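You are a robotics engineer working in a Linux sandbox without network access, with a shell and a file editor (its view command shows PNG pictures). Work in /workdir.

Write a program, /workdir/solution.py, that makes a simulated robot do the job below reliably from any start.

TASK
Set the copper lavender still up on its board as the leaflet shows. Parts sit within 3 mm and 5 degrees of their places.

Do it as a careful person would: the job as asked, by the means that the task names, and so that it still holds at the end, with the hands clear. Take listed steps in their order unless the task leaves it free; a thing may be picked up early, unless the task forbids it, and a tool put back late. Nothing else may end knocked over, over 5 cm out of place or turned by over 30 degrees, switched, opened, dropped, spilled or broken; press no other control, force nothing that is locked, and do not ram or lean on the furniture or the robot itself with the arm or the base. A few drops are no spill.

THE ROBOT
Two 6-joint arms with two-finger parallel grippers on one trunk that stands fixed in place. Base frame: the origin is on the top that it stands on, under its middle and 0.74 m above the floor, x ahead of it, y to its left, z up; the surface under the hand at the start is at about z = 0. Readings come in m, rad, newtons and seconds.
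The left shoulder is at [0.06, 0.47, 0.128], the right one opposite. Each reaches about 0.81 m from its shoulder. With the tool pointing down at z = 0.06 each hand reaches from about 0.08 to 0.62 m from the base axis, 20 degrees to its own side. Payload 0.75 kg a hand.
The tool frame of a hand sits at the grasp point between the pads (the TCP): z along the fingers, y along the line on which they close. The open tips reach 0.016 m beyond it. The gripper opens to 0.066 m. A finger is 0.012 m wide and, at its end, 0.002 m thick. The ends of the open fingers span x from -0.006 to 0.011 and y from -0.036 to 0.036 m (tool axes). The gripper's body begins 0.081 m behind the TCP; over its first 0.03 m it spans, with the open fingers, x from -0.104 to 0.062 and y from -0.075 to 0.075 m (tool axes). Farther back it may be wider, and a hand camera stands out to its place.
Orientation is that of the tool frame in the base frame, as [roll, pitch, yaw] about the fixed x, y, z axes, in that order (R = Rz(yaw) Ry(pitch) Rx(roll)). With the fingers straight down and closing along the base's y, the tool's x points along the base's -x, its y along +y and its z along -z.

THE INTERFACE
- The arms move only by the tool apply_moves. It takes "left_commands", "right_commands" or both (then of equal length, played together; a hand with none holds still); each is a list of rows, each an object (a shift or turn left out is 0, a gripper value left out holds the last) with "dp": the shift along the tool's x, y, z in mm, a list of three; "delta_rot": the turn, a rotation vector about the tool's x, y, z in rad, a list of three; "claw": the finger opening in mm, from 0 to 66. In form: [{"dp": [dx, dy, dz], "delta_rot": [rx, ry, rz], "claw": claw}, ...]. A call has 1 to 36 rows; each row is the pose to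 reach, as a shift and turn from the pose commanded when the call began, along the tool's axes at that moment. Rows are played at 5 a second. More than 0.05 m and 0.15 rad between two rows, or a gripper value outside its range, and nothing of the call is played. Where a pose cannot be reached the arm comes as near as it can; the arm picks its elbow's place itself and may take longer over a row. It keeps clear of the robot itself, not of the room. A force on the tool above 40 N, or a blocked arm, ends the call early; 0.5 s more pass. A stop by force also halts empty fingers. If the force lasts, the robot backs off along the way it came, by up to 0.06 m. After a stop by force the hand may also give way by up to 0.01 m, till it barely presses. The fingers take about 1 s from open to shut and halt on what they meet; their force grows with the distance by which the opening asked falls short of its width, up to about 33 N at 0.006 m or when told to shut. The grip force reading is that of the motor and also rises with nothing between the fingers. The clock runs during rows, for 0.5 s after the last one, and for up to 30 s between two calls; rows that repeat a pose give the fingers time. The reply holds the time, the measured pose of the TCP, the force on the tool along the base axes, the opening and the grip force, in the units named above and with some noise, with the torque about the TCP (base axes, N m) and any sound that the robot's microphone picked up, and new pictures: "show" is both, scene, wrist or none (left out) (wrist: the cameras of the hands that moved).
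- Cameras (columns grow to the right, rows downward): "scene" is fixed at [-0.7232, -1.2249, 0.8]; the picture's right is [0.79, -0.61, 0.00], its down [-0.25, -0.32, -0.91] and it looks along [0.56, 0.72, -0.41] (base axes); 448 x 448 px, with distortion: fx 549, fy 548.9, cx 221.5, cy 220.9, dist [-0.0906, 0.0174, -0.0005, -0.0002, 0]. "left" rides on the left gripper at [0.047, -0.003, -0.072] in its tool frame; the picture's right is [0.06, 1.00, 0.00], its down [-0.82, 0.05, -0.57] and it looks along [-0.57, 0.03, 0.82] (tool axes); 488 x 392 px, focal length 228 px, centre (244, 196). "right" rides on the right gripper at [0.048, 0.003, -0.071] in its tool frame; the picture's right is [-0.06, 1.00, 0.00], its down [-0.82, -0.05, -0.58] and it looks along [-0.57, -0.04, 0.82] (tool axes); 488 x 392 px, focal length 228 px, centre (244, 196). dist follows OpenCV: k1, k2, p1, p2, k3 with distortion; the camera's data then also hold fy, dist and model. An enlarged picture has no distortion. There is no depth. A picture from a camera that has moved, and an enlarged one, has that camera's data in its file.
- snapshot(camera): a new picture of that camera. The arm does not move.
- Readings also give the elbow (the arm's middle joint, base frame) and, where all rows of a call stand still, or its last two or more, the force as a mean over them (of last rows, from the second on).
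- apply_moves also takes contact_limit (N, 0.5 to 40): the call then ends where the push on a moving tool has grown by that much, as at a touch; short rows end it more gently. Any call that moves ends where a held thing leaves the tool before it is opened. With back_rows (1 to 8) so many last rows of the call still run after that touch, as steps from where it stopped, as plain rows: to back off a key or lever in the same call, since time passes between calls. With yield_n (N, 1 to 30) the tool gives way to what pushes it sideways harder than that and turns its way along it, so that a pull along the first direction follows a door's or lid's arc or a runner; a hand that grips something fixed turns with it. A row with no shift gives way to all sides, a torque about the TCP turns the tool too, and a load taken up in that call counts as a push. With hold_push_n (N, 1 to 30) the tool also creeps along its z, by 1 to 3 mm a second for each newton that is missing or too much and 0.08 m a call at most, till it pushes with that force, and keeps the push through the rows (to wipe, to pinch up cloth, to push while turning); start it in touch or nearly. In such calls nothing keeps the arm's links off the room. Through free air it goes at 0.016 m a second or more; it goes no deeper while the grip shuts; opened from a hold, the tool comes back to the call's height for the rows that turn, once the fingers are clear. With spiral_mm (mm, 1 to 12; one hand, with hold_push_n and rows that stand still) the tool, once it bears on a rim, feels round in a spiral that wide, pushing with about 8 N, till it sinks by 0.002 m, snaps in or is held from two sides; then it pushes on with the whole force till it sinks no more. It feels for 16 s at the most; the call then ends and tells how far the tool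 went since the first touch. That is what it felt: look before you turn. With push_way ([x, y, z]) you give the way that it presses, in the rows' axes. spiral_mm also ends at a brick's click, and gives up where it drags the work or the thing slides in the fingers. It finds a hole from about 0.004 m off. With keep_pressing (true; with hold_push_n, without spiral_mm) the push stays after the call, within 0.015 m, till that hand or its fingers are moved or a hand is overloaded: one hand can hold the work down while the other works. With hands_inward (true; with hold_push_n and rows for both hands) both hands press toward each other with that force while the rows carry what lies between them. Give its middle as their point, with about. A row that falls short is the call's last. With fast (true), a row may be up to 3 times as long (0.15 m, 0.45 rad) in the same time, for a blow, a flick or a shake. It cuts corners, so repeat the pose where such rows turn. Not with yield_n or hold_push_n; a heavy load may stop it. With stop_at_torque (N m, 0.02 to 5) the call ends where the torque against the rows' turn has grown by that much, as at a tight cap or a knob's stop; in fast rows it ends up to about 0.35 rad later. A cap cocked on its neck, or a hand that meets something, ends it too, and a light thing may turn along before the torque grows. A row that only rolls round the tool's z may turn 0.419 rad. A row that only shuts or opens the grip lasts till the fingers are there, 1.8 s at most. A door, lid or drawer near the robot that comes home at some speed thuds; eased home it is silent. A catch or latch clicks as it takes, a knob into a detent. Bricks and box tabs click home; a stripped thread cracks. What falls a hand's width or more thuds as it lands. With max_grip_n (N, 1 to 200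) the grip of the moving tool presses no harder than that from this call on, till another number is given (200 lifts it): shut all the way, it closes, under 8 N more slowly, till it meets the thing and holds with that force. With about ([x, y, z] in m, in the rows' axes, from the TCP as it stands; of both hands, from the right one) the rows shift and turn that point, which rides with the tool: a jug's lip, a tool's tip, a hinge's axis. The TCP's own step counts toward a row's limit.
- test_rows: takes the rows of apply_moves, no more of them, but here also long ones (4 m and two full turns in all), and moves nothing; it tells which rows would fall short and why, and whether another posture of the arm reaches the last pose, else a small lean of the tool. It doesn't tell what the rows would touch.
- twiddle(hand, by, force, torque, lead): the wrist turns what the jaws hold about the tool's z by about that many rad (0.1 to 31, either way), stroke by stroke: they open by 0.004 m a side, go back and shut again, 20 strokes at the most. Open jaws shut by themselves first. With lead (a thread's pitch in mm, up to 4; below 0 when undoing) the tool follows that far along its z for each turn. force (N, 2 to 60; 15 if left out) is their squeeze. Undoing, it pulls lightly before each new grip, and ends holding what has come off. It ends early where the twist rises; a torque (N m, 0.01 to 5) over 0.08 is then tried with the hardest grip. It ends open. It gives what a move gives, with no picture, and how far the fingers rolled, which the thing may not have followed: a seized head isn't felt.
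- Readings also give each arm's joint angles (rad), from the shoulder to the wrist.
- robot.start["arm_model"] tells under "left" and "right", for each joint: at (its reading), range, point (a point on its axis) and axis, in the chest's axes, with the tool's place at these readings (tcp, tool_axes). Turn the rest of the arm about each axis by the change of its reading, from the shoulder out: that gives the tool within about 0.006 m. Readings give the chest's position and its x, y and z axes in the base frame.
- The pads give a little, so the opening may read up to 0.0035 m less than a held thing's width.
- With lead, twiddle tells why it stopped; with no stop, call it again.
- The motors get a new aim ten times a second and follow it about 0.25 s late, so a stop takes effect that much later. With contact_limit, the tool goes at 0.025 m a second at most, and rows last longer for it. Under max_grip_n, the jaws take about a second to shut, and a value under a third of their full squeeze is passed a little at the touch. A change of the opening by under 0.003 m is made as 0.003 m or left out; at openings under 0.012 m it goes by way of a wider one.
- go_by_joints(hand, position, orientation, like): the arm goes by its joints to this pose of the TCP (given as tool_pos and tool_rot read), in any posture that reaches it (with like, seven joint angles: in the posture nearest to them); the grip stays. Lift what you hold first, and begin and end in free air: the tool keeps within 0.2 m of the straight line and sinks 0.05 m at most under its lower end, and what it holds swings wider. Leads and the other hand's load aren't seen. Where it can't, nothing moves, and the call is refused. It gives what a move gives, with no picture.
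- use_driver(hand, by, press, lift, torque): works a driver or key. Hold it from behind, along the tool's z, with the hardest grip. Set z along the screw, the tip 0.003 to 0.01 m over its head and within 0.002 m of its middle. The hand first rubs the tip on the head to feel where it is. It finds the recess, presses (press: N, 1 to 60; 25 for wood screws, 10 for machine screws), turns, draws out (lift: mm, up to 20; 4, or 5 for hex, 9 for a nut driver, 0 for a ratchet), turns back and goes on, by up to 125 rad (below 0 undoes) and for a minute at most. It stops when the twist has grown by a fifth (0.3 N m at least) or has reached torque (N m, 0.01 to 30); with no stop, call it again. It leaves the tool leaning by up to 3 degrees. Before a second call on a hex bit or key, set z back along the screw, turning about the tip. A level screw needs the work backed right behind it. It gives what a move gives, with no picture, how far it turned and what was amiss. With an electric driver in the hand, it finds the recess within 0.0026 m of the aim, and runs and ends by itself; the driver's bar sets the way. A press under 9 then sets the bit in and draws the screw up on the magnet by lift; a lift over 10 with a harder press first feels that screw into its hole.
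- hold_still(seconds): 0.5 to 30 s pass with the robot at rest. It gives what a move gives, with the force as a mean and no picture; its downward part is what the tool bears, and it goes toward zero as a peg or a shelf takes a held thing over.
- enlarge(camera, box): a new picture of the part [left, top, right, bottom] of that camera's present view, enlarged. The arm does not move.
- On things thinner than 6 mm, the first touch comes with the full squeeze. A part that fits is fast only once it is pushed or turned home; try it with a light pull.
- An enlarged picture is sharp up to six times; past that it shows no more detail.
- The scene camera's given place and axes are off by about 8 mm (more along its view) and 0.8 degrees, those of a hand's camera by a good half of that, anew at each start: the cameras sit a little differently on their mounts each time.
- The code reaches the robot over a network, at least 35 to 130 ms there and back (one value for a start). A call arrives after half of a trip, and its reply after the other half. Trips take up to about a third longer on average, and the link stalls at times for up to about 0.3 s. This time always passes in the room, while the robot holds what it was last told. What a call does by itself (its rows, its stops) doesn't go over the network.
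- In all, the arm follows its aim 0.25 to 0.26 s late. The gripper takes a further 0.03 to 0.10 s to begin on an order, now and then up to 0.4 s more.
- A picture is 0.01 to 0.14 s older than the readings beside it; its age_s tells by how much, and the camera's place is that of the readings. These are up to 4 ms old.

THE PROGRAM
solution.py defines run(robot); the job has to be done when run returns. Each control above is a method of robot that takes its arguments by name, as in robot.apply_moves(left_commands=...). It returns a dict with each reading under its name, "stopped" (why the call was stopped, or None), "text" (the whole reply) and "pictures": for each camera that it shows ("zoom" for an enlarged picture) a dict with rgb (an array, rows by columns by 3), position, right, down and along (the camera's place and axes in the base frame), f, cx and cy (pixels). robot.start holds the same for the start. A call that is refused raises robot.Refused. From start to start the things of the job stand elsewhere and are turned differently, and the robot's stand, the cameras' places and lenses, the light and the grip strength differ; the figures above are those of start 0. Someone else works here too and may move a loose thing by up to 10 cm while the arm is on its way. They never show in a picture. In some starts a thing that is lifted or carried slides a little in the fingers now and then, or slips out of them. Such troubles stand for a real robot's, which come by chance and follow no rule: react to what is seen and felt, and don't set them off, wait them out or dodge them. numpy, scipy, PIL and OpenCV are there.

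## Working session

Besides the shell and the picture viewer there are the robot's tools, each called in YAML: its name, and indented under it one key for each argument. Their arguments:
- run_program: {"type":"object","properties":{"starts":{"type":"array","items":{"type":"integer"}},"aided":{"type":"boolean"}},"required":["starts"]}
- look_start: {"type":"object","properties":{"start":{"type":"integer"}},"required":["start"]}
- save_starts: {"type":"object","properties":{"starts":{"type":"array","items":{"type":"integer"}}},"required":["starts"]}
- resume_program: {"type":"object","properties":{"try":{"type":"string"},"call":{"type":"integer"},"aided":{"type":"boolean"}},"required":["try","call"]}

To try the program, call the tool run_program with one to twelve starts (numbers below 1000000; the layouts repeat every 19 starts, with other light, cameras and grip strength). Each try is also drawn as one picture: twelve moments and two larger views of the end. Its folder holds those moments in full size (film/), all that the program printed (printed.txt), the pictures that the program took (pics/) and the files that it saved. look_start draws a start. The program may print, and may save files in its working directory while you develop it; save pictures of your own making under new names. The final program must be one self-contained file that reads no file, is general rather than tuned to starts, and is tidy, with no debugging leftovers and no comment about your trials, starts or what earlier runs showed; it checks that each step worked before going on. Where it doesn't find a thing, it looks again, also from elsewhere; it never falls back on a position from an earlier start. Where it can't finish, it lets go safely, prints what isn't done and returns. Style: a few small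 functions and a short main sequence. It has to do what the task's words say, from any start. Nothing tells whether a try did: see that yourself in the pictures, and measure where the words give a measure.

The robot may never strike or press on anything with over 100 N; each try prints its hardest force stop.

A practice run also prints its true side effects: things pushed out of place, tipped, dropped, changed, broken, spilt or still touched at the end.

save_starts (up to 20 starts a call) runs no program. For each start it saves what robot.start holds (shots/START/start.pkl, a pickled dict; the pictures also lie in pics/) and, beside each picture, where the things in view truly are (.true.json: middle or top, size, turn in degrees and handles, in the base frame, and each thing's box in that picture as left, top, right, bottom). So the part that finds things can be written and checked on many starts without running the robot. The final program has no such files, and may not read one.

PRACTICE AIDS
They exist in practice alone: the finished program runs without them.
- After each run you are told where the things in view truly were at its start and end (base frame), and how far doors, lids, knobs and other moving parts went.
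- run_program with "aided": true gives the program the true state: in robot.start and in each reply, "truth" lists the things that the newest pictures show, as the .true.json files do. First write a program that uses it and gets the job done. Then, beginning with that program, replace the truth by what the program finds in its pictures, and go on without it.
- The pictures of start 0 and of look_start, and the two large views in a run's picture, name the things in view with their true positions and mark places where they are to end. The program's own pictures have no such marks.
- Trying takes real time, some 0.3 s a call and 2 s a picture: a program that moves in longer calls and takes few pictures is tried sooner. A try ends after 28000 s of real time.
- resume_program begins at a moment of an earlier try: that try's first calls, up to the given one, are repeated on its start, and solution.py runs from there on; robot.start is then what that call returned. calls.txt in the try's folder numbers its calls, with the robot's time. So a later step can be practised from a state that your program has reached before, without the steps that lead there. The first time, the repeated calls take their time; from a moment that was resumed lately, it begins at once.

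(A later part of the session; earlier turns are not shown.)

run_program:
  starts: [2]
  aided: true

```text
start 2: the program ran to its end; ended at 3 s after 11 calls; force stops 0; side effects: none; picture: runs/003_start2/film.png
truly, at the start (base frame, m): spirit burner middle [0.124, -0.054, 0.016], turned 117.0 degrees; iron stove ring middle [0.205, 0.239, 0.024], turned 22.0 degrees; copper boiler middle [0.16, 0.104, 0.032], turned 69.0 degrees; copper column middle [0.311, 0.32, 0.025], turned -95.0 degrees; lavender sieve middle [0.365, 0.236, 0.017], turned -137.0 degrees; copper onion head middle [0.415, 0.473, 0.031], turned -152.0 degrees; blue glass flask middle [0.124, -0.178, 0.02], turned -105.0 degrees; copper cooler middle [0.574, -0.277, 0.046], turned -36.0 degrees; swan neck pipe middle [0.373, -0.35, 0.077], turned -105.0 degrees; leaflet middle [0.535, 0.08, 0.133], turned -87.0 degrees; pipe holder middle [0.373, -0.35, 0.045], turned -105.0 degrees
truly, at the end (base frame, m): spirit burner middle [0.124, -0.054, 0.016], turned 117.0 degrees; iron stove ring middle [0.205, 0.239, 0.024], turned 22.0 degrees; copper boiler middle [0.16, 0.104, 0.032], turned 69.0 degrees; copper column middle [0.311, 0.32, 0.025], turned -95.0 degrees; lavender sieve middle [0.365, 0.236, 0.017], turned -137.0 degrees; copper onion head middle [0.415, 0.473, 0.031], turned -152.0 degrees; blue glass flask middle [0.124, -0.178, 0.02], turned -105.0 degrees; copper cooler middle [0.574, -0.277, 0.046], turned -36.0 degrees; swan neck pipe middle [0.373, -0.35, 0.077], turned -105.0 degrees; leaflet middle [0.535, 0.08, 0.133], turned -87.0 degrees; pipe holder middle [0.373, -0.35, 0.045], turned -105.0 degrees
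it has an f, cx and cy of its own
{'position': array([0.3049, 0.0502, 0.3112]), 'right': array([-0.058 ,  0.9982,  0.0131]), 'down': array([0.8215, 0.0403, 0.5688]), 'along': array([ 0.5673,  0.0438, -0.8224]), 'f': 619.1, 'cx': 471.7, 'cy': 125.5, 'age_s': 0.106, 'rgb': (392, 488, 3)}
2.71 times; it has an f, cx and cy of its own
{'position': array([0.3049, 0.0502, 0.3112]), 'right': array([-0.0582,  0.9982,  0.0131]), 'down': array([0.8215, 0.0405, 0.5688]), 'along': array([ 0.5673,  0.0439, -0.8224]), 'f': 619.1, 'cx': 119.3, 'cy': 125.5, 'age_s': 0.095, 'rgb': (392, 488, 3)}
2.71 times; it has an f, cx and cy of its own
{'position': array([0.3049, 0.0501, 0.3112]), 'right': array([-0.0581,  0.9982,  0.0131]), 'down': array([0.8215, 0.0404, 0.5688]), 'along': array([ 0.5673,  0.0439, -0.8224]), 'f': 619.1, 'cx': 498.8, 'cy': -139.4, 'age_s': 0.109, 'rgb': (392, 488, 3)}
2.71 times; it has an f, cx and cy of its own
{'position': array([0.305 , 0.05  , 0.3107]), 'right': array([-0.0581,  0.9982,  0.0136]), 'down': array([0.8218, 0.0401, 0.5685]), 'along': array([ 0.567 ,  0.0443, -0.8226]), 'f': 619.1, 'cx': 119.3, 'cy': -139.4, 'age_s': 0.092, 'rgb': (392, 488, 3)}
3.43 times; it has an f, cx and cy of its own
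{'position': array([-0.5306, -0.9512,  0.5731]), 'right': array([ 0.7561, -0.6544,  0.    ]), 'down': array([-0.2115, -0.2444, -0.9463]), 'along': array([ 0.6193,  0.7155, -0.3232]), 'f': 1796.6, 'cx': 73.8, 'cy': 209.7, 'age_s': 0.1, 'rgb': (448, 448, 3)}
2.71 times; it has an f, cx and cy of its own
{'position': array([ 0.266 , -0.1612,  0.3148]), 'right': array([ 0.0594,  0.9982, -0.0078]), 'down': array([ 0.8188, -0.0442,  0.5725]), 'along': array([ 0.5711, -0.0404, -0.8199]), 'f': 619.1, 'cx': 254.8, 'cy': 125.5, 'age_s': 0.12, 'rgb': (392, 488, 3)}
time_s: 2.2
left_tool_pos: [0.3011, 0.0764, 0.2333]
left_tool_rot: [3.089, 0.682, 3.11]
left_force: [4.2, -12.4, 2.4]
left_torque: [0.21, 0.1, 0.13]
left_gripper_width: 0.066
left_grip_force: 0.1
left_joint angles: [1.29, 0.197, 0.0, 1.449, -0.679, 1.368, 1.374]
left_elbow: [0.0917, 0.3571, 0.411]
right_tool_pos: [0.3136, -0.1646, 0.2425]
right_tool_rot: [-3.135, -0.004, 3.142]
right_force: [-1.1, -2.2, -1.7]
right_torque: [0.1, -0.07, 0.03]
right_gripper_width: 0.066
right_grip_force: 0.2
right_joint angles: [0.88, 0.136, 0.0, 1.351, -0.002, 1.663, 0.878]
right_elbow: [0.1241, -0.393, 0.417]
chest position: [-0.0001, -0.0001, 0.1278]
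chest axes: [[1.0, 0.0, 0.0], [0.0, 1.0, 0.0], [0.0, 0.0, 1.0]]
```

```bash
cd /workdir && ls -R runs/003_start2 | head -60; cat runs/003_start2/calls.txt; head -c 3000 runs/003_start2/printed.txt
```

```text
runs/003_start2:
calls.txt
film
film.png
pics
printed.txt
solution.py

runs/003_start2/film:
00_0s.png
01_0s.png
02_0s.png
03_0s.png
04_0s.png
05_0s.png
06_3s.png
07_3s.png
08_3s.png
09_3s.png
10_3s.png
11_3s.png

runs/003_start2/pics:
000_left.json
000_left.png
000_right.json
000_right.png
000_scene.json
000_scene.png
001_zoom.json
001_zoom.png
002_zoom.json
002_zoom.png
003_zoom.json
003_zoom.png
004_zoom.json
004_zoom.png
005_zoom.json
005_zoom.png
006_zoom.json
006_zoom.png
008_left.json
008_left.png
009_zoom.json
009_zoom.png
010_zoom.json
010_zoom.png
011_zoom.json
011_zoom.png
1 0.0 s enlarge
2 0.1 s enlarge
3 0.2 s enlarge
4 0.3 s enlarge
5 0.3 s enlarge
6 0.4 s enlarge
7 2.2 s go_by_joints
8 2.3 s snapshot
9 2.4 s enlarge
10 2.4 s enlarge
11 2.5 s enlarge
dict_keys(['stopped', 'text', 'time_s', 'left_tool_pos', 'left_tool_rot', 'left_force', 'left_torque', 'left_gripper_width', 'left_grip_force', 'left_joint angles', 'left_elbow', 'right_tool_pos', 'right_tool_rot', 'right_force', 'right_torque', 'right_gripper_width', 'right_grip_force', 'right_joint angles', 'right_elbow', 'chest position', 'chest axes', 'truth', 'pictures', 'arm_model'])
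[{'name': 'spirit burner', 'centre': [0.124, -0.054, 0.016], 'size': [0.044, 0.044, 0.031], 'yaw': 117.0, 'tilt': 0, 'foot_top_z': [0.0, 0.031]}, {'name': 'iron stove ring', 'centre': [0.205, 0.239, 0.024], 'size': [0.08, 0.08, 0.048], 'yaw': 22.0, 'tilt': 0, 'foot_top_z': [0.0, 0.048]}, {'name': 'copper boiler', 'centre': [0.16, 0.104, 0.032], 'size': [0.092, 0.092, 0.064], 'yaw': 69.0, 'tilt': 0, 'foot_top_z': [0.0, 0.064]}, {'name': 'copper column', 'centre': [0.311, 0.32, 0.025], 'size': [0.057, 0.057, 0.05], 'yaw': -95.0, 'tilt': 0, 'foot_top_z': [0.0, 0.05]}, {'name': 'lavender sieve', 'centre': [0.365, 0.236, 0.017], 'size': [0.049, 0.049, 0.034], 'yaw': -137.0, 'tilt': 0, 'foot_top_z': [0.0, 0.034]}, {'name': 'copper onion head', 'centre': [0.415, 0.473, 0.031], 'size': [0.065, 0.065, 0.062], 'yaw': -152.0, 'tilt': 0, 'foot_top_z': [0.0, 0.062]}, {'name': 'blue glass flask', 'centre': [0.124, -0.178, 0.02], 'size': [0.042, 0.042, 0.039], 'yaw': -105.0, 'tilt': 0, 'foot_top_z': [0.0, 0.039]}, {'name': 'copper cooler', 'centre': [0.574, -0.277, 0.046], 'size': [0.111, 0.07, 0.093], 'yaw': -36.0, 'tilt': 0, 'foot_top_z': [-0.001, 0.093]}, {'name': 'swan neck pipe', 'centre': [0.373, -0.35, 0.077], 'size': [0.158, 0.018, 0.118], 'yaw': -105.0, 'tilt': 0, 'foot_top_z': [0.018, 0.136]}, {'name': 'leaflet', 'centre': [0.535, 0.08, 0.133], 'size': [0.42, 0.193, 0.265], 'yaw': -87.0, 'tilt': 0, 'foot_top_z': [0.0, 0.265]}, {'name': 'pipe holder', 'centre': [0.373, -0.35, 0.045], 'size': [0.19, 0.06, 0.089], 'yaw': -105.0, 'tilt': 0, 'foot_top_z': [0.0, 0.089]}]
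2.71 times; it has an f, cx and cy of its own
{'position': array([0.3049, 0.0502, 0.3112]), 'right': array([-0.058 ,  0.9982,  0.0131]), 'down': array([0.8215, 0.0403, 0.5688]), 'along': array([ 0.5673,  0.0438, -0.8224]), 'f': 619.1, 'cx': 471.7, 'cy': 125.5, 'age_s': 0.106, 'rgb': (392, 488, 3)}
2.71 times; it has an f, cx and cy of its own
{'position': array([0.3049, 0.0502, 0.3112]), 'right': array([-0.0582,  0.9982,  0.0131]), 'down': array([0.8215, 0.0405, 0.5688]), 'along': array([ 0.5673,  0.0439, -0.8224]), 'f': 619.1, 'cx': 119.3, 'cy': 125.5, 'age_s': 0.095, 'rgb': (392, 488, 3)}
2.71 times; it has an f, cx and cy of its own
{'position': array([0.3049, 0.0501, 0.3112]), 'right': array([-0.0581,  0.9982,  0.0131]), 'down': array([0.8215, 0.0404, 0.5688]), 'along': array([ 0.5673,  0.0439, -0.8224]), 'f': 619.1, 'cx': 498.8, 'cy': -139.4, 'age_s': 0.109, 'rgb': (392, 488, 3)}
2.71 times; it has an f, cx and cy of its own
{'position': array([0.305 , 0.05  , 0.3107]), 'right': array([-0.0581,  0.99
```

View /workdir/runs/003_start2/film.png

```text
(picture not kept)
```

```bash
cd /workdir && python3 -c "
import cv2,numpy as np
ims=[cv2.rotate(cv2.imread(f'runs/003_start2/pics/{n}.png'),cv2.ROTATE_180) for n in ['008_left','009_zoom','010_zoom','011_zoom']]
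ims=[cv2.resize(i,None,fx=1.6,fy=1.6,interpolation=cv2.INTER_CUBIC) for i in ims]
cv2.imwrite('view/a.png',np.vstack([np.hstack(ims[:2]),np.hstack(ims[2:])]))"
```

```text
(no output)
```

View /workdir/view/a.png

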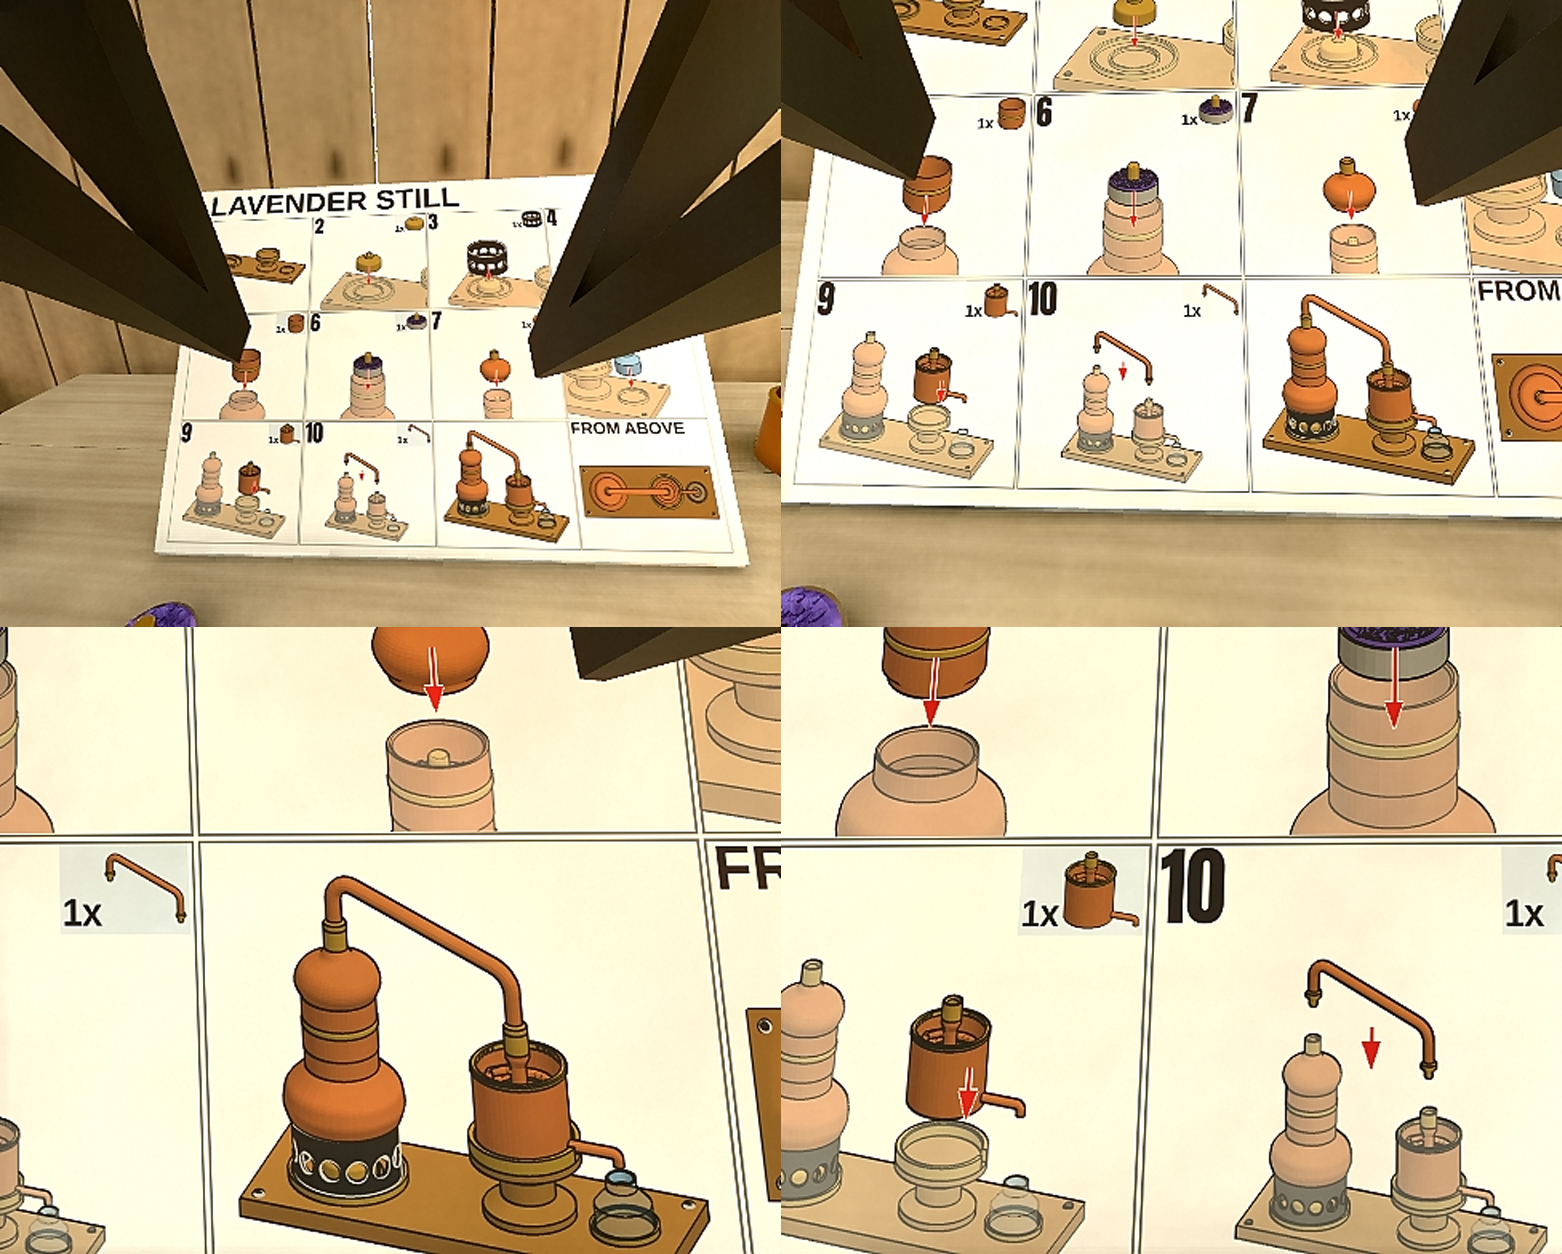

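```bash
cd /workdir && cat > solution.py <<'E'
import numpy as np, pickle, json
from PIL import Image
def proj(p,X):
    d=np.array(X)-p['position']; x=d@p['right']/(d@p['along']); y=d@p['down']/(d@p['along'])
    r2=x*x+y*y; k=1+p['dist'][0]*r2+p['dist'][1]*r2*r2
    return p['cx']+p['f']*x*k,p['cy']+p['f']*y*k
def run(robot):
    p=robot.start['pictures']['scene']
    out={}
    for t in robot.start['truth']:
        if t['name'] in('leaflet','pipe holder'): continue
        u,v=proj(p,t['centre'])
        dist=np.linalg.norm(np.array(t['centre'])-p['position'])
        h=max(t['size'])*0.75*p['f']/dist+8
        box=[int(max(0,u-h)),int(max(0,v-h)),int(min(448,u+h)),int(min(448,v+h))]
        try:
            r=robot.enlarge(camera='scene',box=box)
        except robot.Refused as e:
            print(e); continue
        out[t['name']]=(t,r['pictures']['zoom'])
    pickle.dump(out,open('zooms.pkl','wb'))
E
```

```text
(no output)
```

run_program:
  starts: [1,5,10,14]
  aided: true

```text
start 1: the program ran to its end; ended at 1 s after 9 calls; force stops 0; side effects: none; picture: runs/004_start1/film.png
truly, at the start (base frame, m): spirit burner middle [0.374, 0.455, 0.016], turned 91.0 degrees; iron stove ring middle [0.225, 0.3, 0.024], turned 140.0 degrees; copper boiler middle [0.379, 0.351, 0.032], turned 102.0 degrees; copper column middle [0.25, 0.459, 0.025], turned 76.0 degrees; lavender sieve middle [0.484, 0.198, 0.017], turned 77.0 degrees; copper onion head middle [0.669, 0.422, 0.031], turned 57.0 degrees; blue glass flask middle [0.182, -0.088, 0.02], turned -89.0 degrees; copper cooler middle [0.159, 0.108, 0.046], turned 40.0 degrees; swan neck pipe middle [0.399, -0.245, 0.077], turned -65.0 degrees; pipe holder middle [0.399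, -0.245, 0.045], turned -65.0 degrees; leaflet middle [0.699, 0.1, 0.133], turned -90.0 degrees
truly, at the end (base frame, m): spirit burner middle [0.374, 0.455, 0.016], turned 91.0 degrees; iron stove ring middle [0.225, 0.3, 0.024], turned 140.0 degrees; copper boiler middle [0.379, 0.351, 0.032], turned 102.0 degrees; copper column middle [0.25, 0.459, 0.025], turned 76.0 degrees; lavender sieve middle [0.484, 0.198, 0.017], turned 77.0 degrees; copper onion head middle [0.669, 0.422, 0.031], turned 57.0 degrees; blue glass flask middle [0.182, -0.088, 0.02], turned -89.0 degrees; copper cooler middle [0.159, 0.108, 0.046], turned 40.0 degrees; swan neck pipe middle [0.399, -0.245, 0.077], turned -65.0 degrees; pipe holder middle [0.399, -0.245, 0.045], turned -65.0 degrees; leaflet middle [0.699, 0.1, 0.133], turned -90.0 degrees

start 5: the program ran to its end; ended at 1 s after 9 calls; force stops 0; side effects: none; picture: runs/004_start5/film.png
truly, at the start (base frame, m): spirit burner middle [0.224, 0.341, 0.016], turned 82.0 degrees; iron stove ring middle [0.125, 0.065, 0.024], turned 178.0 degrees; copper boiler middle [0.518, 0.08, 0.032], turned 115.0 degrees; copper column middle [0.34, 0.26, 0.025], turned 99.0 degrees; lavender sieve middle [0.366, 0.38, 0.017], turned -54.0 degrees; copper onion head middle [0.549, 0.333, 0.031], turned 93.0 degrees; blue glass flask middle [0.203, -0.051, 0.02], turned -45.0 degrees; copper cooler middle [0.272, -0.253, 0.046], turned -103.0 degrees; swan neck pipe middle [0.455, -0.292, 0.077], turned -107.0 degrees; pipe holder middle [0.455, -0.292, 0.045], turned -107.0 degrees
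truly, at the end (base frame, m): spirit burner middle [0.224, 0.341, 0.016], turned 82.0 degrees; iron stove ring middle [0.125, 0.065, 0.024], turned 178.0 degrees; copper boiler middle [0.518, 0.08, 0.032], turned 115.0 degrees; copper column middle [0.34, 0.26, 0.025], turned 99.0 degrees; lavender sieve middle [0.366, 0.38, 0.017], turned -54.0 degrees; copper onion head middle [0.549, 0.333, 0.031], turned 93.0 degrees; blue glass flask middle [0.203, -0.051, 0.02], turned -45.0 degrees; copper cooler middle [0.272, -0.253, 0.046], turned -103.0 degrees; swan neck pipe middle [0.455, -0.292, 0.077], turned -107.0 degrees; pipe holder middle [0.455, -0.292, 0.045], turned -107.0 degrees

start 10: the program ran to its end; ended at 0 s after 9 calls; force stops 0; side effects: none; picture: runs/004_start10/film.png
truly, at the start (base frame, m): spirit burner middle [0.421, 0.444, 0.016], turned 66.0 degrees; iron stove ring middle [0.199, 0.272, 0.024], turned -107.0 degrees; copper boiler middle [0.48, 0.019, 0.032], turned -86.0 degrees; copper column middle [0.34, 0.36, 0.025], turned -151.0 degrees; lavender sieve middle [0.251, 0.161, 0.017], turned -58.0 degrees; copper onion head middle [0.51, 0.369, 0.031], turned -173.0 degrees; blue glass flask middle [0.213, -0.095, 0.02], turned 157.0 degrees; copper cooler middle [0.344, -0.314, 0.046], turned -14.0 degrees; swan neck pipe middle [0.484, -0.271, 0.077], turned -89.0 degrees; pipe holder middle [0.484, -0.271, 0.045], turned -89.0 degrees; leaflet middle [0.669, -0.042, 0.133], turned -97.0 degrees
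truly, at the end (base frame, m): spirit burner middle [0.421, 0.444, 0.016], turned 66.0 degrees; iron stove ring middle [0.199, 0.272, 0.024], turned -107.0 degrees; copper boiler middle [0.48, 0.019, 0.032], turned -86.0 degrees; copper column middle [0.34, 0.36, 0.025], turned -151.0 degrees; lavender sieve middle [0.251, 0.161, 0.017], turned -58.0 degrees; copper onion head middle [0.51, 0.369, 0.031], turned -173.0 degrees; blue glass flask middle [0.213, -0.095, 0.02], turned 157.0 degrees; copper cooler middle [0.344, -0.314, 0.046], turned -14.0 degrees; swan neck pipe middle [0.484, -0.271, 0.077], turned -89.0 degrees; pipe holder middle [0.484, -0.271, 0.045], turned -89.0 degrees; leaflet middle [0.669, -0.042, 0.133], turned -97.0 degrees

start 14: the program ran to its end; ended at 1 s after 9 calls; force stops 0; side effects: none; picture: runs/004_start14/film.png
truly, at the start (base frame, m): spirit burner middle [0.328, 0.348, 0.016], turned 118.0 degrees; iron stove ring middle [0.12, 0.188, 0.024], turned 88.0 degrees; copper boiler middle [0.161, 0.021, 0.032], turned -87.0 degrees; copper column middle [0.298, 0.478, 0.025], turned -31.0 degrees; lavender sieve middle [0.374, 0.228, 0.017], turned 19.0 degrees; copper onion head middle [0.183, 0.324, 0.031], turned -98.0 degrees; blue glass flask middle [0.241, -0.243, 0.02], turned -128.0 degrees; copper cooler middle [0.086, -0.153, 0.046], turned 90.0 degrees; swan neck pipe middle [0.38, -0.266, 0.077], turned -114.0 degrees; pipe holder middle [0.38, -0.266, 0.045], turned -114.0 degrees; leaflet middle [0.619, 0.122, 0.133], turned -83.0 degrees
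truly, at the end (base frame, m): spirit burner middle [0.328, 0.348, 0.016], turned 118.0 degrees; iron stove ring middle [0.12, 0.188, 0.024], turned 88.0 degrees; copper boiler middle [0.161, 0.021, 0.032], turned -87.0 degrees; copper column middle [0.298, 0.478, 0.025], turned -31.0 degrees; lavender sieve middle [0.374, 0.228, 0.017], turned 19.0 degrees; copper onion head middle [0.183, 0.324, 0.031], turned -98.0 degrees; blue glass flask middle [0.241, -0.243, 0.02], turned -128.0 degrees; copper cooler middle [0.086, -0.153, 0.046], turned 90.0 degrees; swan neck pipe middle [0.38, -0.266, 0.077], turned -114.0 degrees; pipe holder middle [0.38, -0.266, 0.045], turned -114.0 degrees; leaflet middle [0.619, 0.122, 0.133], turned -83.0 degrees
```

```bash
cd /workdir; ls runs runs/*start1/ | head -40
```

```text
runs:
002_start1
003_start2
004_start1
004_start10
004_start14
004_start5

runs/002_start1/:
pics

runs/004_start1/:
calls.txt
film
film.png
pics
printed.txt
solution.py
zooms.pkl
```

```bash
cd /workdir && cat > dev/m2.py <<'E'
import pickle,cv2,numpy as np
sel=[(1,'spirit burner'),(1,'iron stove ring'),(1,'copper boiler'),(1,'copper column'),(10,'lavender sieve'),(10,'copper onion head'),(14,'blue glass flask'),(5,'copper cooler'),(1,'copper cooler'),(14,'swan neck pipe'),(5,'swan neck pipe'),(10,'copper column')]
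ims=[]
for s,n in sel:
    d=pickle.load(open(f'runs/004_start{s}/zooms.pkl','rb'))
    ims.append(d[n][1]['rgb'][:,:,::-1])
cv2.imwrite('view/a.png',np.vstack([np.hstack(ims[i*4:i*4+4]) for i in range(3)]))
E
python3 dev/m2.py
```

```text
(no output)
```

View /workdir/view/a.png

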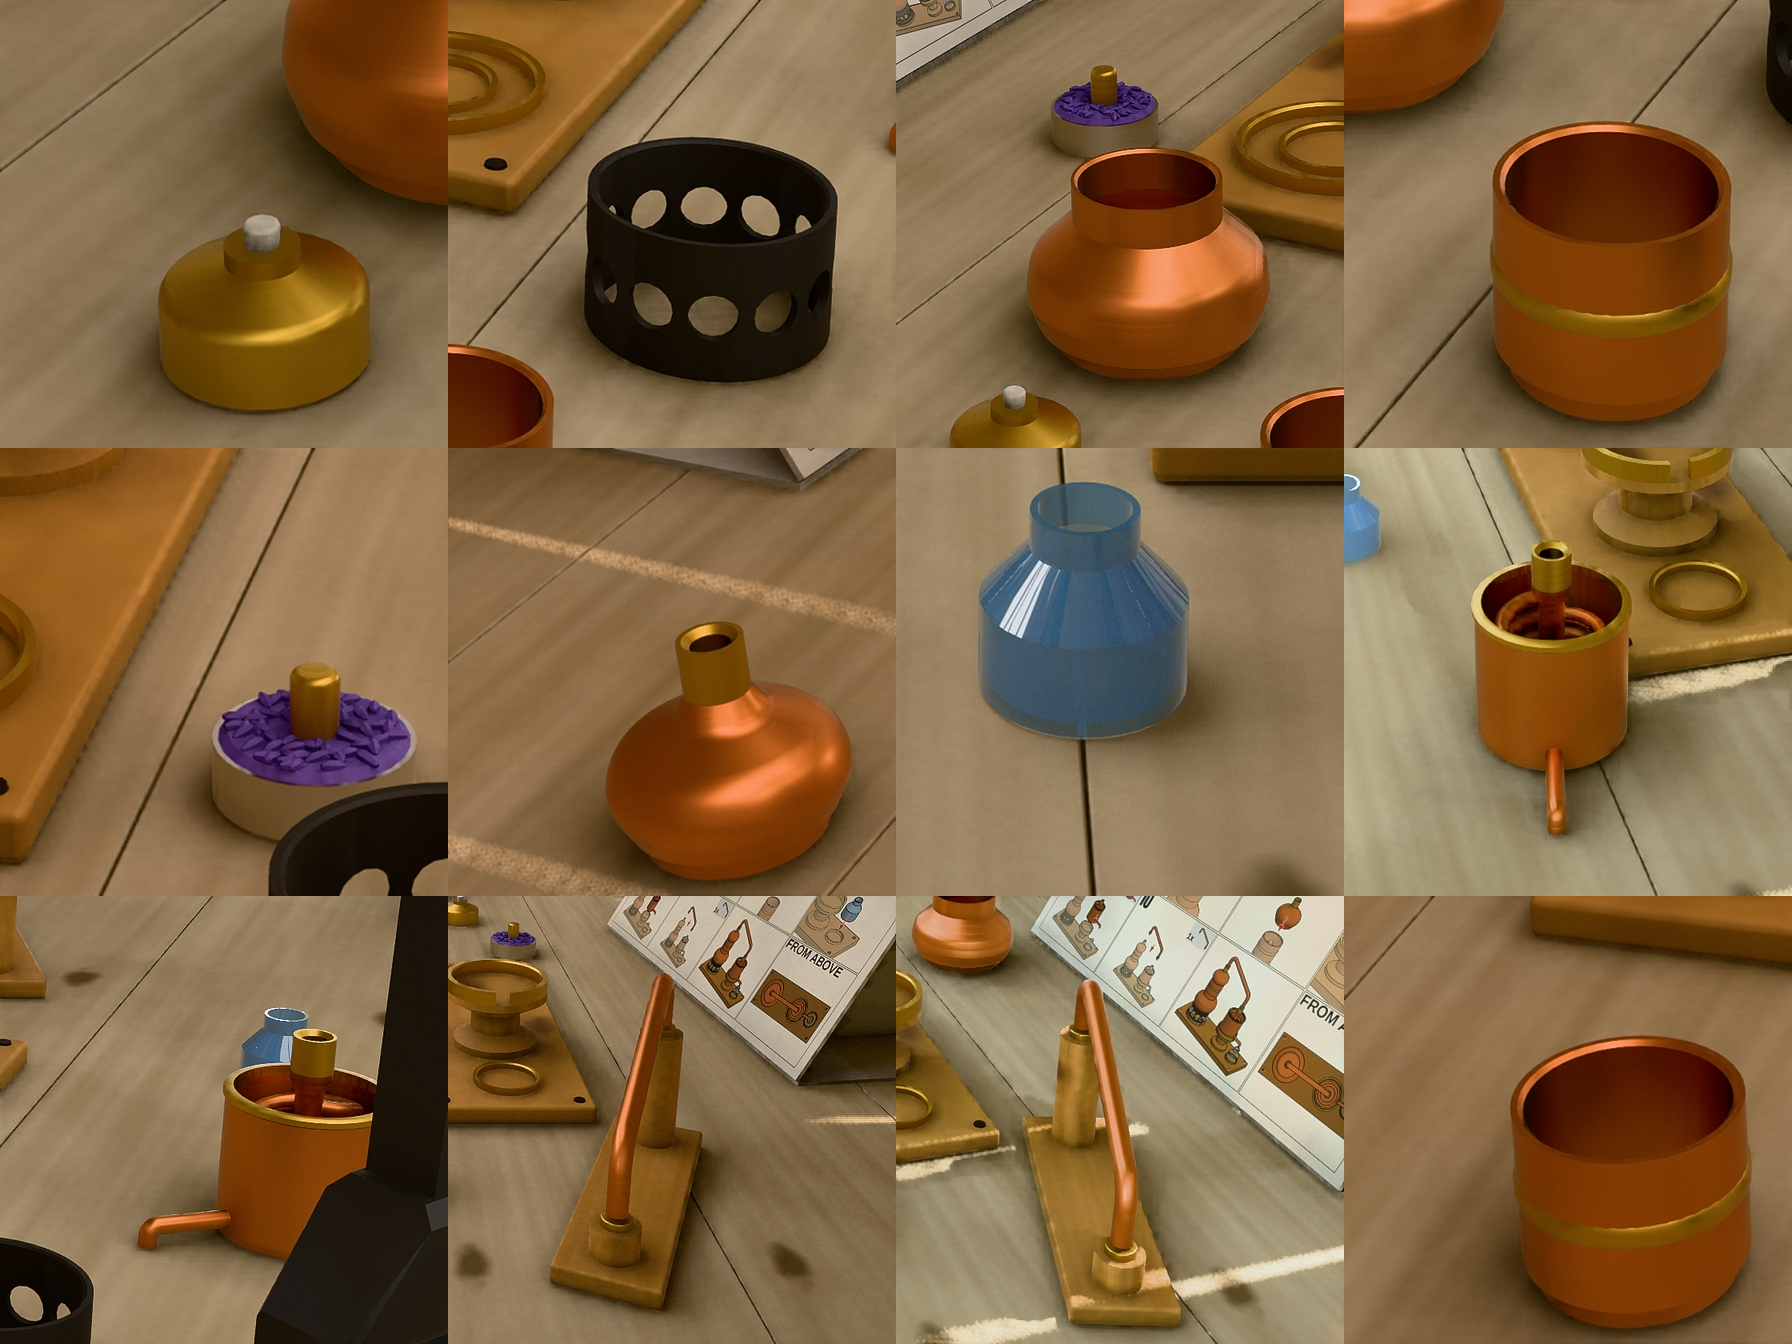

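```bash
cd /workdir && cat > dev/base.py <<'E'
import numpy as np, pickle, time
from scipy.spatial.transform import Rotation as Rot
SH={'left':np.array([0.06,0.47,0.128]),'right':np.array([0.06,-0.47,0.128])}
def toolR(yaw,tilt=0.0):
    return Rot.from_euler('z',yaw).as_matrix()@Rot.from_euler('y',-tilt).as_matrix()@np.diag([-1.,1,-1])
def radial(side,p):
    d=np.array(p[:2])-SH[side][:2]; return np.arctan2(d[1],d[0])
LOG=[]
def keep(tag,r,**kw):
    d={k:v for k,v in r.items() if k not in('arm_model',)}
    d['tag']=tag; d.update(kw); LOG.append(d); return r
class Arm:
    def __init__(s,robot,side):
        s.robot,s.side=robot,side
        s.p=np.array(robot.start[side+'_tool_pos']); s.R=Rot.from_euler('xyz',robot.start[side+'_tool_rot']).as_matrix()
    def jump(s,p,R):
        r=s.robot.go_by_joints(hand=s.side,position=list(map(float,p)),orientation=list(map(float,Rot.from_matrix(R).as_euler('xyz'))))
        s.p,s.R=np.array(p,float),R
        return r
    def move(s,p,R=None,claw=None,step=0.03,hold=2,tag='',**kw):
        R=s.R if R is None else R
        d=s.R.T@(np.array(p)-s.p); w=Rot.from_matrix(s.R.T@R).as_rotvec()
        n=int(max(1,np.ceil(np.linalg.norm(d)/step),np.ceil(np.linalg.norm(w)/0.12)))
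        rows=[{'dp':list(map(float,d*1000*min(1,(i+1)/n))),'delta_rot':list(map(float,w*min(1,(i+1)/n)))} for i in range(min(36,n+hold))]
        if claw is not None:
            for x in rows: x['claw']=claw
        r=s.robot.apply_moves(**{s.side+'_commands':rows},**kw)
        s.p,s.R=np.array(p,float),R
        return keep(tag,r,side=s.side,cmd_p=s.p.copy(),cmd_R=s.R.copy())
def save(robot):
    pickle.dump({'start':robot.start,'log':LOG},open('log.pkl','wb'))
E
cat > dev/p1.py <<'E'
def run(robot):
    import os
    print(os.cpu_count(), os.getcwd())
    t=time.time(); a=np.random.rand(1000,1000); a@a; print('mm',time.time()-t)
    rng=np.random.default_rng(1)
    A={s:Arm(robot,s) for s in SH}
    B=np.array([0.27,-0.04])
    park={'left':[0.25,0.35,0.25],'right':[0.25,-0.35,0.28]}
    for s in SH: A[s].jump(park[s],toolR(0))
    for s in SH:
        a=A[s]; sg=1 if s=='left' else -1
        for i in range(36):
            while True:
                c=B+[rng.uniform(-0.08,0.04),sg*rng.uniform(-0.02,0.2)]
                z=rng.uniform(0.15,0.28)
                p=np.array([*c,z])
                if i<20: yaw=radial(s,p); tilt=rng.uniform(-0.1,0.35)
                else: yaw=radial(s,p)+sg*rng.uniform(-0.4,1.5); tilt=rng.uniform(-0.25,0.2)
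                R=toolR(yaw,tilt)
                w=p-0.2*R[:,2]
                if np.linalg.norm(w-SH[s])<0.58: break
            r=a.move(p,R,show='wrist',tag='cal',hold=3)
            if i<2 or r['stopped']: print(r['text'])
        p=np.array([0.26,sg*0.05,0.16]); R=toolR(radial(s,p),0.0)
        a.move(p,R,show='wrist',tag='cal')
        for ax in range(3):
            for k in list(range(1,9))+list(range(7,-9,-1))+list(range(-7,1)):
                q=p.copy(); q[ax]+=0.0015*k
                a.move(q,R,tag=f'step{ax}',hold=1,show='wrist' if k%8==0 else 'none')
        a.move(park[s],toolR(0))
    save(robot)
E
cat dev/base.py dev/p1.py > solution.py
```

```text
(no output)
```

run_program:
  starts: [0]

```text
start 0: the program ran to its end; ended at 371 s after 270 calls; force stops 0; side effects: none; picture: runs/005_start0/film.png
truly, at the start (base frame, m): spirit burner middle [0.15, 0.131, 0.016], turned -56.0 degrees; iron stove ring middle [0.139, 0.24, 0.024], turned 81.0 degrees; copper boiler middle [0.385, 0.163, 0.032], turned -178.0 degrees; copper column middle [0.221, 0.362, 0.025], turned -93.0 degrees; lavender sieve middle [0.386, -0.001, 0.017], turned -153.0 degrees; copper onion head middle [0.438, 0.325, 0.031], turned -102.0 degrees; blue glass flask middle [0.144, -0.172, 0.02], turned -168.0 degrees; copper cooler middle [0.036, -0.297, 0.046], turned 45.0 degrees; swan neck pipe middle [0.422, -0.245, 0.077], turned -83.0 degrees; pipe holder middle [0.422, -0.245, 0.045], turned -83.0 degrees; leaflet middle [0.599, 0.025, 0.133], turned -89.0 degrees
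truly, at the end (base frame, m): spirit burner middle [0.15, 0.131, 0.016], turned -56.0 degrees; iron stove ring middle [0.139, 0.24, 0.024], turned 81.0 degrees; copper boiler middle [0.385, 0.163, 0.032], turned -178.0 degrees; copper column middle [0.221, 0.362, 0.025], turned -93.0 degrees; lavender sieve middle [0.386, -0.001, 0.017], turned -153.0 degrees; copper onion head middle [0.438, 0.325, 0.031], turned -102.0 degrees; blue glass flask middle [0.144, -0.172, 0.02], turned -168.0 degrees; copper cooler middle [0.036, -0.297, 0.046], turned 45.0 degrees; swan neck pipe middle [0.422, -0.245, 0.077], turned -83.0 degrees; pipe holder middle [0.422, -0.245, 0.045], turned -83.0 degrees
]
left_tool_rot: [3.14, 0.071, 1.941]
left_force: [-5.7, 15.5, -9.8]
left_mean force: [-5.4, 14.3, -8.25]
left_torque: [-0.28, -0.15, 0.04]
left_gripper_width: 0.066
left_grip_force: 0.0
left_joint angles: [1.204, 0.351, 0.0, 1.011, -0.002, 1.709, 0.002]
left_elbow: [0.1169, 0.321, 0.3888]
right_tool_pos: [0.2518, -0.3478, 0.2759]
right_tool_rot: [-3.128, -0.019, -3.138]
right_force: [7.0, 5.7, 7.5]
right_mean force: [5.22, 4.32, 5.25]
right_torque: [-0.14, 0.3, 0.01]
right_gripper_width: 0.066
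right_grip_force: 0.0
right_joint angles: [0.569, -0.407, 0.0, 1.815, -0.002, 1.758, 0.565]
right_elbow: [0.0059, -0.5039, 0.427]
left joints allow a turn about the tool's z of: [2.967, -2.967]
chest position: [-0.0001, 0.0002, 0.1279]
chest axes: [[1.0, 0.0, 0.0], [0.0, 1.0, 0.0], [0.0, 0.0, 1.0]]
time_s: 189.6
left_tool_pos: [0.2523, 0.3477, 0.2461]
left_tool_rot: [3.131, -0.017, 3.138]
left_force: [6.8, -4.5, 2.8]
left_mean force: [6.36, -4.79, 2.83]
left_torque: [-0.1, -0.16, -0.02]
left_gripper_width: 0.066
left_grip_force: 0.2
left_joint angles: [0.565, -0.419, 0.0, 1.923, 0.002, 1.656, 0.562]
left_elbow: [0.003, 0.506, 0.4261]
right_tool_pos: [0.1927, -0.0421, 0.1703]
right_tool_rot: [-3.142, 0.065, -1.871]
right_force: [-4.0, -11.4, -4.0]
right_mean force: [-3.38, -11.15, -3.98]
right_torque: [0.05, -0.08, 0.01]
right_gripper_width: 0.066
right_grip_force: 0.0
right_joint angles: [1.271, 0.267, 0.0, 1.41, 0.0, 1.4, -0.002]
right_elbow: [0.1, -0.3391, 0.4019]
right joints allow a turn about the tool's z of: [2.967, -2.967]
chest position: [-0.0001, 0.0002, 0.1279]
chest axes: [[1.0, 0.0, 0.0], [0.0, 1.0, 0.0], [0.0, 0.0, 1.0]]
time_s: 192.2
left_tool_pos: [0.252, 0.3479, 0.2459]
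left_tool_rot: [3.131, -0.017, 3.138]
left_force: [5.5, -3.8, 2.0]
left_mean force: [5.07, -4.13, 2.05]
left_torque: [-0.07, -0.16, -0.01]
left_gripper_width: 0.066
left_grip_force: 0.0
left_joint angles: [0.565, -0.419, 0.0, 1.925, 0.002, 1.656, 0.562]
left_elbow: [0.003, 0.506, 0.4261]
right_tool_pos: [0.2461, -0.2113, 0.1802]
right_tool_rot: [3.14, -0.113, -2.195]
right_force: [5.9, 9.7, 0.7]
right_mean force: [6.05, 9.09, 1.31]
right_torque: [0.23, -0.11, -0.01]
right_gripper_width: 0.066
right_grip_force: 0.1
right_joint angles: [0.946, -0.045, 0.0, 1.791, 0.002, 1.511, 0.0]
right_elbow: [0.0869, -0.4328, 0.43]
right joints allow a turn about the tool's z of: [2.967, -2.967]
chest position: [-0.0001, 0.0002, 0.1279]
chest axes: [[1.0, 0.0, 0.0], [0.0, 1.0, 0.0], [0.0, 0.0, 1.0]]
```

```bash
cd /workdir; d=$(ls -d runs/*start0 | tail -1); echo $d; head -c 2500 $d/printed.txt; ls -la $d
```

```text
runs/005_start0
2 /workdir/runs/005_start0
mm 0.038210391998291016
time_s: 6.0
left_tool_pos: [0.2495, 0.1548, 0.1634]
left_tool_rot: [3.14, 0.305, 2.112]
left_force: [-4.7, 8.6, -2.7]
left_mean force: [-4.67, 8.4, -2.48]
left_torque: [0.32, 0.13, 0.0]
left_gripper_width: 0.066
left_grip_force: 0.0
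left_joint angles: [1.03, -0.134, 0.0, 1.974, -0.003, 0.998, 0.002]
left_elbow: [0.0701, 0.4539, 0.433]
right_tool_pos: [0.2519, -0.3477, 0.2761]
right_tool_rot: [-3.128, -0.019, -3.138]
right_force: [4.7, 4.2, 5.2]
right_mean force: [5.43, 4.62, 5.41]
right_torque: [-0.07, 0.21, -0.04]
right_gripper_width: 0.066
right_grip_force: 0.1
right_joint angles: [0.569, -0.407, 0.0, 1.813, -0.002, 1.758, 0.565]
right_elbow: [0.0059, -0.5039, 0.427]
left joints allow a turn about the tool's z of: [2.967, -2.967]
chest position: [-0.0001, 0.0002, 0.1279]
chest axes: [[1.0, 0.0, 0.0], [0.0, 1.0, 0.0], [0.0, 0.0, 1.0]]
time_s: 8.2
left_tool_pos: [0.2277, 0.0344, 0.252]
left_tool_rot: [3.14, 0.071, 1.941]
left_force: [-5.7, 15.5, -9.8]
left_mean force: [-5.4, 14.3, -8.25]
left_torque: [-0.28, -0.15, 0.04]
left_gripper_width: 0.066
left_grip_force: 0.0
left_joint angles: [1.204, 0.351, 0.0, 1.011, -0.002, 1.709, 0.002]
left_elbow: [0.1169, 0.321, 0.3888]
right_tool_pos: [0.2518, -0.3478, 0.2759]
right_tool_rot: [-3.128, -0.019, -3.138]
right_force: [7.0, 5.7, 7.5]
right_mean force: [5.22, 4.32, 5.25]
right_torque: [-0.14, 0.3, 0.01]
right_gripper_width: 0.066
right_grip_force: 0.0
right_joint angles: [0.569, -0.407, 0.0, 1.815, -0.002, 1.758, 0.565]
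right_elbow: [0.0059, -0.5039, 0.427]
left joints allow a turn about the tool's z of: [2.967, -2.967]
chest position: [-0.0001, 0.0002, 0.1279]
chest axes: [[1.0, 0.0, 0.0], [0.0, 1.0, 0.0], [0.0, 0.0, 1.0]]
time_s: 189.6
left_tool_pos: [0.2523, 0.3477, 0.2461]
left_tool_rot: [3.131, -0.017, 3.138]
left_force: [6.8, -4.5, 2.8]
left_mean force: [6.36, -4.79, 2.83]
left_torque: [-0.1, -0.16, -0.02]
left_gripper_width: 0.066
left_grip_force: 0.2
left_joint angles: [0.565, -0.419, 0.0, 1.923, 0.002, 1.656, 0.562]
left_elbow: [0.003, 0.506, 0.4261]
right_tool_pos: [0.1927, -0.0421, 0.1703]
right_tool_rot: [-3.142, 0.065, -1.871]
right_force: [-4.0, -11.4, -4.0]
right_mean force: [-3.38, -11.15, -3.98]
right_torque: [0.05, -0.08, 0.01]
right_gripper_width: 0.066
right_grip_force: 0.0
right_joint angles: [1.271, 0.267, 0.0, 1.41, 0.0, 1.4, -0.002]
right_elbow: [0.1, -0.3391, 0.4019]
right joints allow a turn about the tool's z of: [2.967, -2.967]
chest total 58320
drwxr-xr-x 4 agent agent     4096 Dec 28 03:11 .
drwxr-xr-x 9 agent agent     4096 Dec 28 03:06 ..
-rw-r--r-- 1 agent agent     6318 Jan  1  1970 calls.txt
drwxr-xr-x 2 agent agent     4096 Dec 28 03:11 film
-rw-r--r-- 1 agent agent  1093543 Jan  1  1970 film.png
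-rw-r--r-- 1 agent agent 58581652 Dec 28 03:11 log.pkl
drwxr-xr-x 2 agent agent    12288 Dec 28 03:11 pics
-rw-r--r-- 1 agent agent     3448 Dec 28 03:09 printed.txt
-rw-r--r-- 1 agent agent     3052 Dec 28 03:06 solution.py
```

```bash
cd /workdir && df -h . | tail -1; python3 -c "import matplotlib; print(matplotlib.__version__)"; python3 -c "import mujoco" ; python3 -c "import torch"; cat > dev/a1.py <<'E'
import pickle,numpy as np
from scipy.spatial.transform import Rotation as Rot
np.set_printoptions(precision=1,suppress=True,linewidth=200)
D=pickle.load(open('runs/005_start0/log.pkl','rb'))
L=D['log']
print([k for k in L[0]])
E=[]
for r in L:
    s=r['side']
    if r['tag']=='cal':
        e=(np.array(r[s+'_tool_pos'])-r['cmd_p'])*1000
        R=Rot.from_euler('xyz',r[s+'_tool_rot']).as_matrix()
        E.append([*e,*np.degrees(Rot.from_matrix(r['cmd_R'].T@R).as_rotvec())])
E=np.array(E);print(E.mean(0),E.std(0),np.abs(E).max(0))
for ax in range(3):
    print('axis',ax)
    S=[r for r in L if r['tag']==f'step{ax}' and r['side']=='left']
    c=np.array([r['cmd_p'] for r in S]); m=np.array([r['left_tool_pos'] for r in S]); c0=c[-1]
    print('cmd',(c-c0)[:,ax]*1000)
    for k in range(3): print('xyz'[k],(m-c0)[:,k]*1000)
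    f=np.array([r['left_force'] for r in S]); print('f',f[:,ax])
E
python3 dev/a1.py
```

```text
/dev/vda        252G  1.6G   80G   2% /
['stopped', 'text', 'time_s', 'left_tool_pos', 'left_tool_rot', 'left_force', 'left_mean force', 'left_torque', 'left_gripper_width', 'left_grip_force', 'left_joint angles', 'left_elbow', 'right_tool_pos', 'right_tool_rot', 'right_force', 'right_mean force', 'right_torque', 'right_gripper_width', 'right_grip_force', 'right_joint angles', 'right_elbow', "left joints allow a turn about the tool's z of", 'chest position', 'chest axes', 'pictures', 'tag', 'side', 'cmd_p', 'cmd_R']
[-0.2 -0.1 -9.6 -0.   1.3  0. ] [1.5 2.5 5.2 0.6 0.8 0.2] [ 3.7  5.7 27.8  2.2  3.9  0.6]
axis 0
cmd [  1.5   3.    4.5   6.    7.5   9.   10.5  12.   10.5   9.    7.5   6.    4.5   3.    1.5   0.   -1.5  -3.   -4.5  -6.   -7.5  -9.  -10.5 -12.  -10.5  -9.   -7.5  -6.   -4.5  -3.   -1.5   0. ]
x [ -0.5   1.1   2.4   3.7   5.1   7.    8.1  10.1  10.2   9.8   8.4   6.7   5.9   4.2   2.6   1.4  -0.9  -2.   -3.6  -4.4  -6.2  -7.8  -9.2 -10.5 -10.5 -10.4  -9.1  -8.6  -7.1  -6.4  -3.8  -2.8]
y [ 1.4  2.   2.4  2.6  2.7  2.5  2.1  2.3  2.2  2.   1.6  0.8  0.7 -0.2  0.1 -0.1 -0.3 -0.7 -0.1 -0.1  0.   0.1 -0.2 -0.1 -0.1 -0.1  0.3  0.4  1.1  1.   1.5  1.7]
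z [-18.5 -18.1 -17.7 -17.4 -16.5 -15.1 -14.1 -13.3 -13.  -12.8 -12.9 -12.9 -12.7 -13.  -14.2 -14.1 -15.2 -15.6 -17.4 -17.7 -18.7 -19.2 -19.4 -19.6 -19.4 -19.2 -19.1 -18.7 -18.3 -17.8 -16.5 -16.3]
f [ 1.3  1.5  0.7 -3.3 -3.3 -4.3 -4.5 -4.  -3.2  3.7  1.7  4.8  4.5  4.3  5.9  6.   5.1  6.8  6.2  7.4  8.   8.4  6.5  6.1  2.8  2.7  1.4 -0.8 -2.8 -1.4 -3.4 -2.5]
axis 1
cmd [  1.5   3.    4.5   6.    7.5   9.   10.5  12.   10.5   9.    7.5   6.    4.5   3.    1.5   0.   -1.5  -3.   -4.5  -6.   -7.5  -9.  -10.5 -12.  -10.5  -9.   -7.5  -6.   -4.5  -3.   -1.5   0. ]
x [-1.4 -0.9 -0.4 -0.6 -0.5 -0.3 -1.  -0.8 -0.9 -0.9 -0.6 -0.9 -0.3 -0.7 -1.3 -0.9 -0.2 -0.1  0.1  0.1  0.7  0.5  0.4  0.4  0.3 -0.3 -0.7 -0.4 -0.3 -0.9 -1.1 -0.7]
y [ 2.2  2.5  3.9  5.5  6.   7.8 10.1 10.7 10.8 10.7  9.5  8.4  6.9  5.8  4.3  3.2  1.1 -0.1 -1.6 -2.9 -4.8 -5.8 -7.8 -9.8 -9.8 -8.8 -7.6 -6.2 -4.5 -3.7 -1.7 -1.4]
z [-15.9 -15.9 -17.1 -19.2 -19.  -19.1 -19.4 -19.4 -19.3 -19.  -17.2 -15.3 -13.1 -10.8  -8.9  -6.4  -5.6  -6.   -5.9  -5.7  -5.7  -6.   -6.5  -5.9  -6.   -7.9 -10.7 -12.8 -14.7 -16.5 -19.6 -19.6]
f [ -4.  -10.9 -14.9 -15.4 -16.3 -15.4 -16.2 -15.9  -7.9  -2.3   6.9   7.3   8.3  10.   10.9  13.8  14.7  14.2  14.9  13.5  14.6  15.3  15.5  11.   -2.1  -5.7  -9.6 -11.5 -12.3 -13.2 -16.1 -14.5]
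axis 2
cmd [  1.5   3.    4.5   6.    7.5   9.   10.5  12.   10.5   9.    7.5   6.    4.5   3.    1.5   0.   -1.5  -3.   -4.5  -6.   -7.5  -9.  -10.5 -12.  -10.5  -9.   -7.5  -6.   -4.5  -3.   -1.5   0. ]
x [-0.7 -0.9 -1.3 -1.5 -1.4 -1.5 -1.4 -1.3 -1.2 -1.1 -0.6 -0.6 -0.4 -0.4 -0.9 -0.8 -0.3 -0.2  0.   0.  -0.2 -0.3 -0.2 -0.5 -0.5 -0.5 -0.9 -1.1 -1.1 -0.8 -0.6 -0.6]
y [-1.  -0.5 -0.1  0.4  0.3  1.   0.7  1.   0.8  0.6 -0.6 -0.6 -1.  -0.7  0.  -0.1  0.2  0.2  0.2  0.2  0.1  0.3  0.3  0.9  0.9  0.9  1.8  2.3  2.1  1.5  1.5  1.6]
z [-18.2 -17.8 -17.4 -16.9 -15.7 -14.3 -12.8 -11.4 -11.1 -10.8 -10.5 -11.3 -11.3 -13.3 -15.2 -15.2 -16.6 -18.3 -19.  -19.4 -20.2 -22.2 -23.  -25.1 -25.1 -24.9 -24.5 -24.1 -23.  -20.9 -18.9 -18.5]
f [ 0.5 -5.5 -5.7 -5.  -7.  -6.6 -6.  -7.2 -3.2 -0.6  3.   4.3  2.5  2.6  1.   2.7  2.9  2.9  4.   4.7  1.7  2.7  3.6  2.7 -0.5 -2.1 -6.6 -5.7 -5.  -4.3 -4.5 -5.5]Traceback (most recent call last):
  File "<string>", line 1, in <module>
    import matplotlib; print(matplotlib.__version__)
    ^^^^^^^^^^^^^^^^^
ModuleNotFoundError: No module named 'matplotlib'
Traceback (most recent call last):
  File "<string>", line 1, in <module>
    import torch
ModuleNotFoundError: No module named 'torch'
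```

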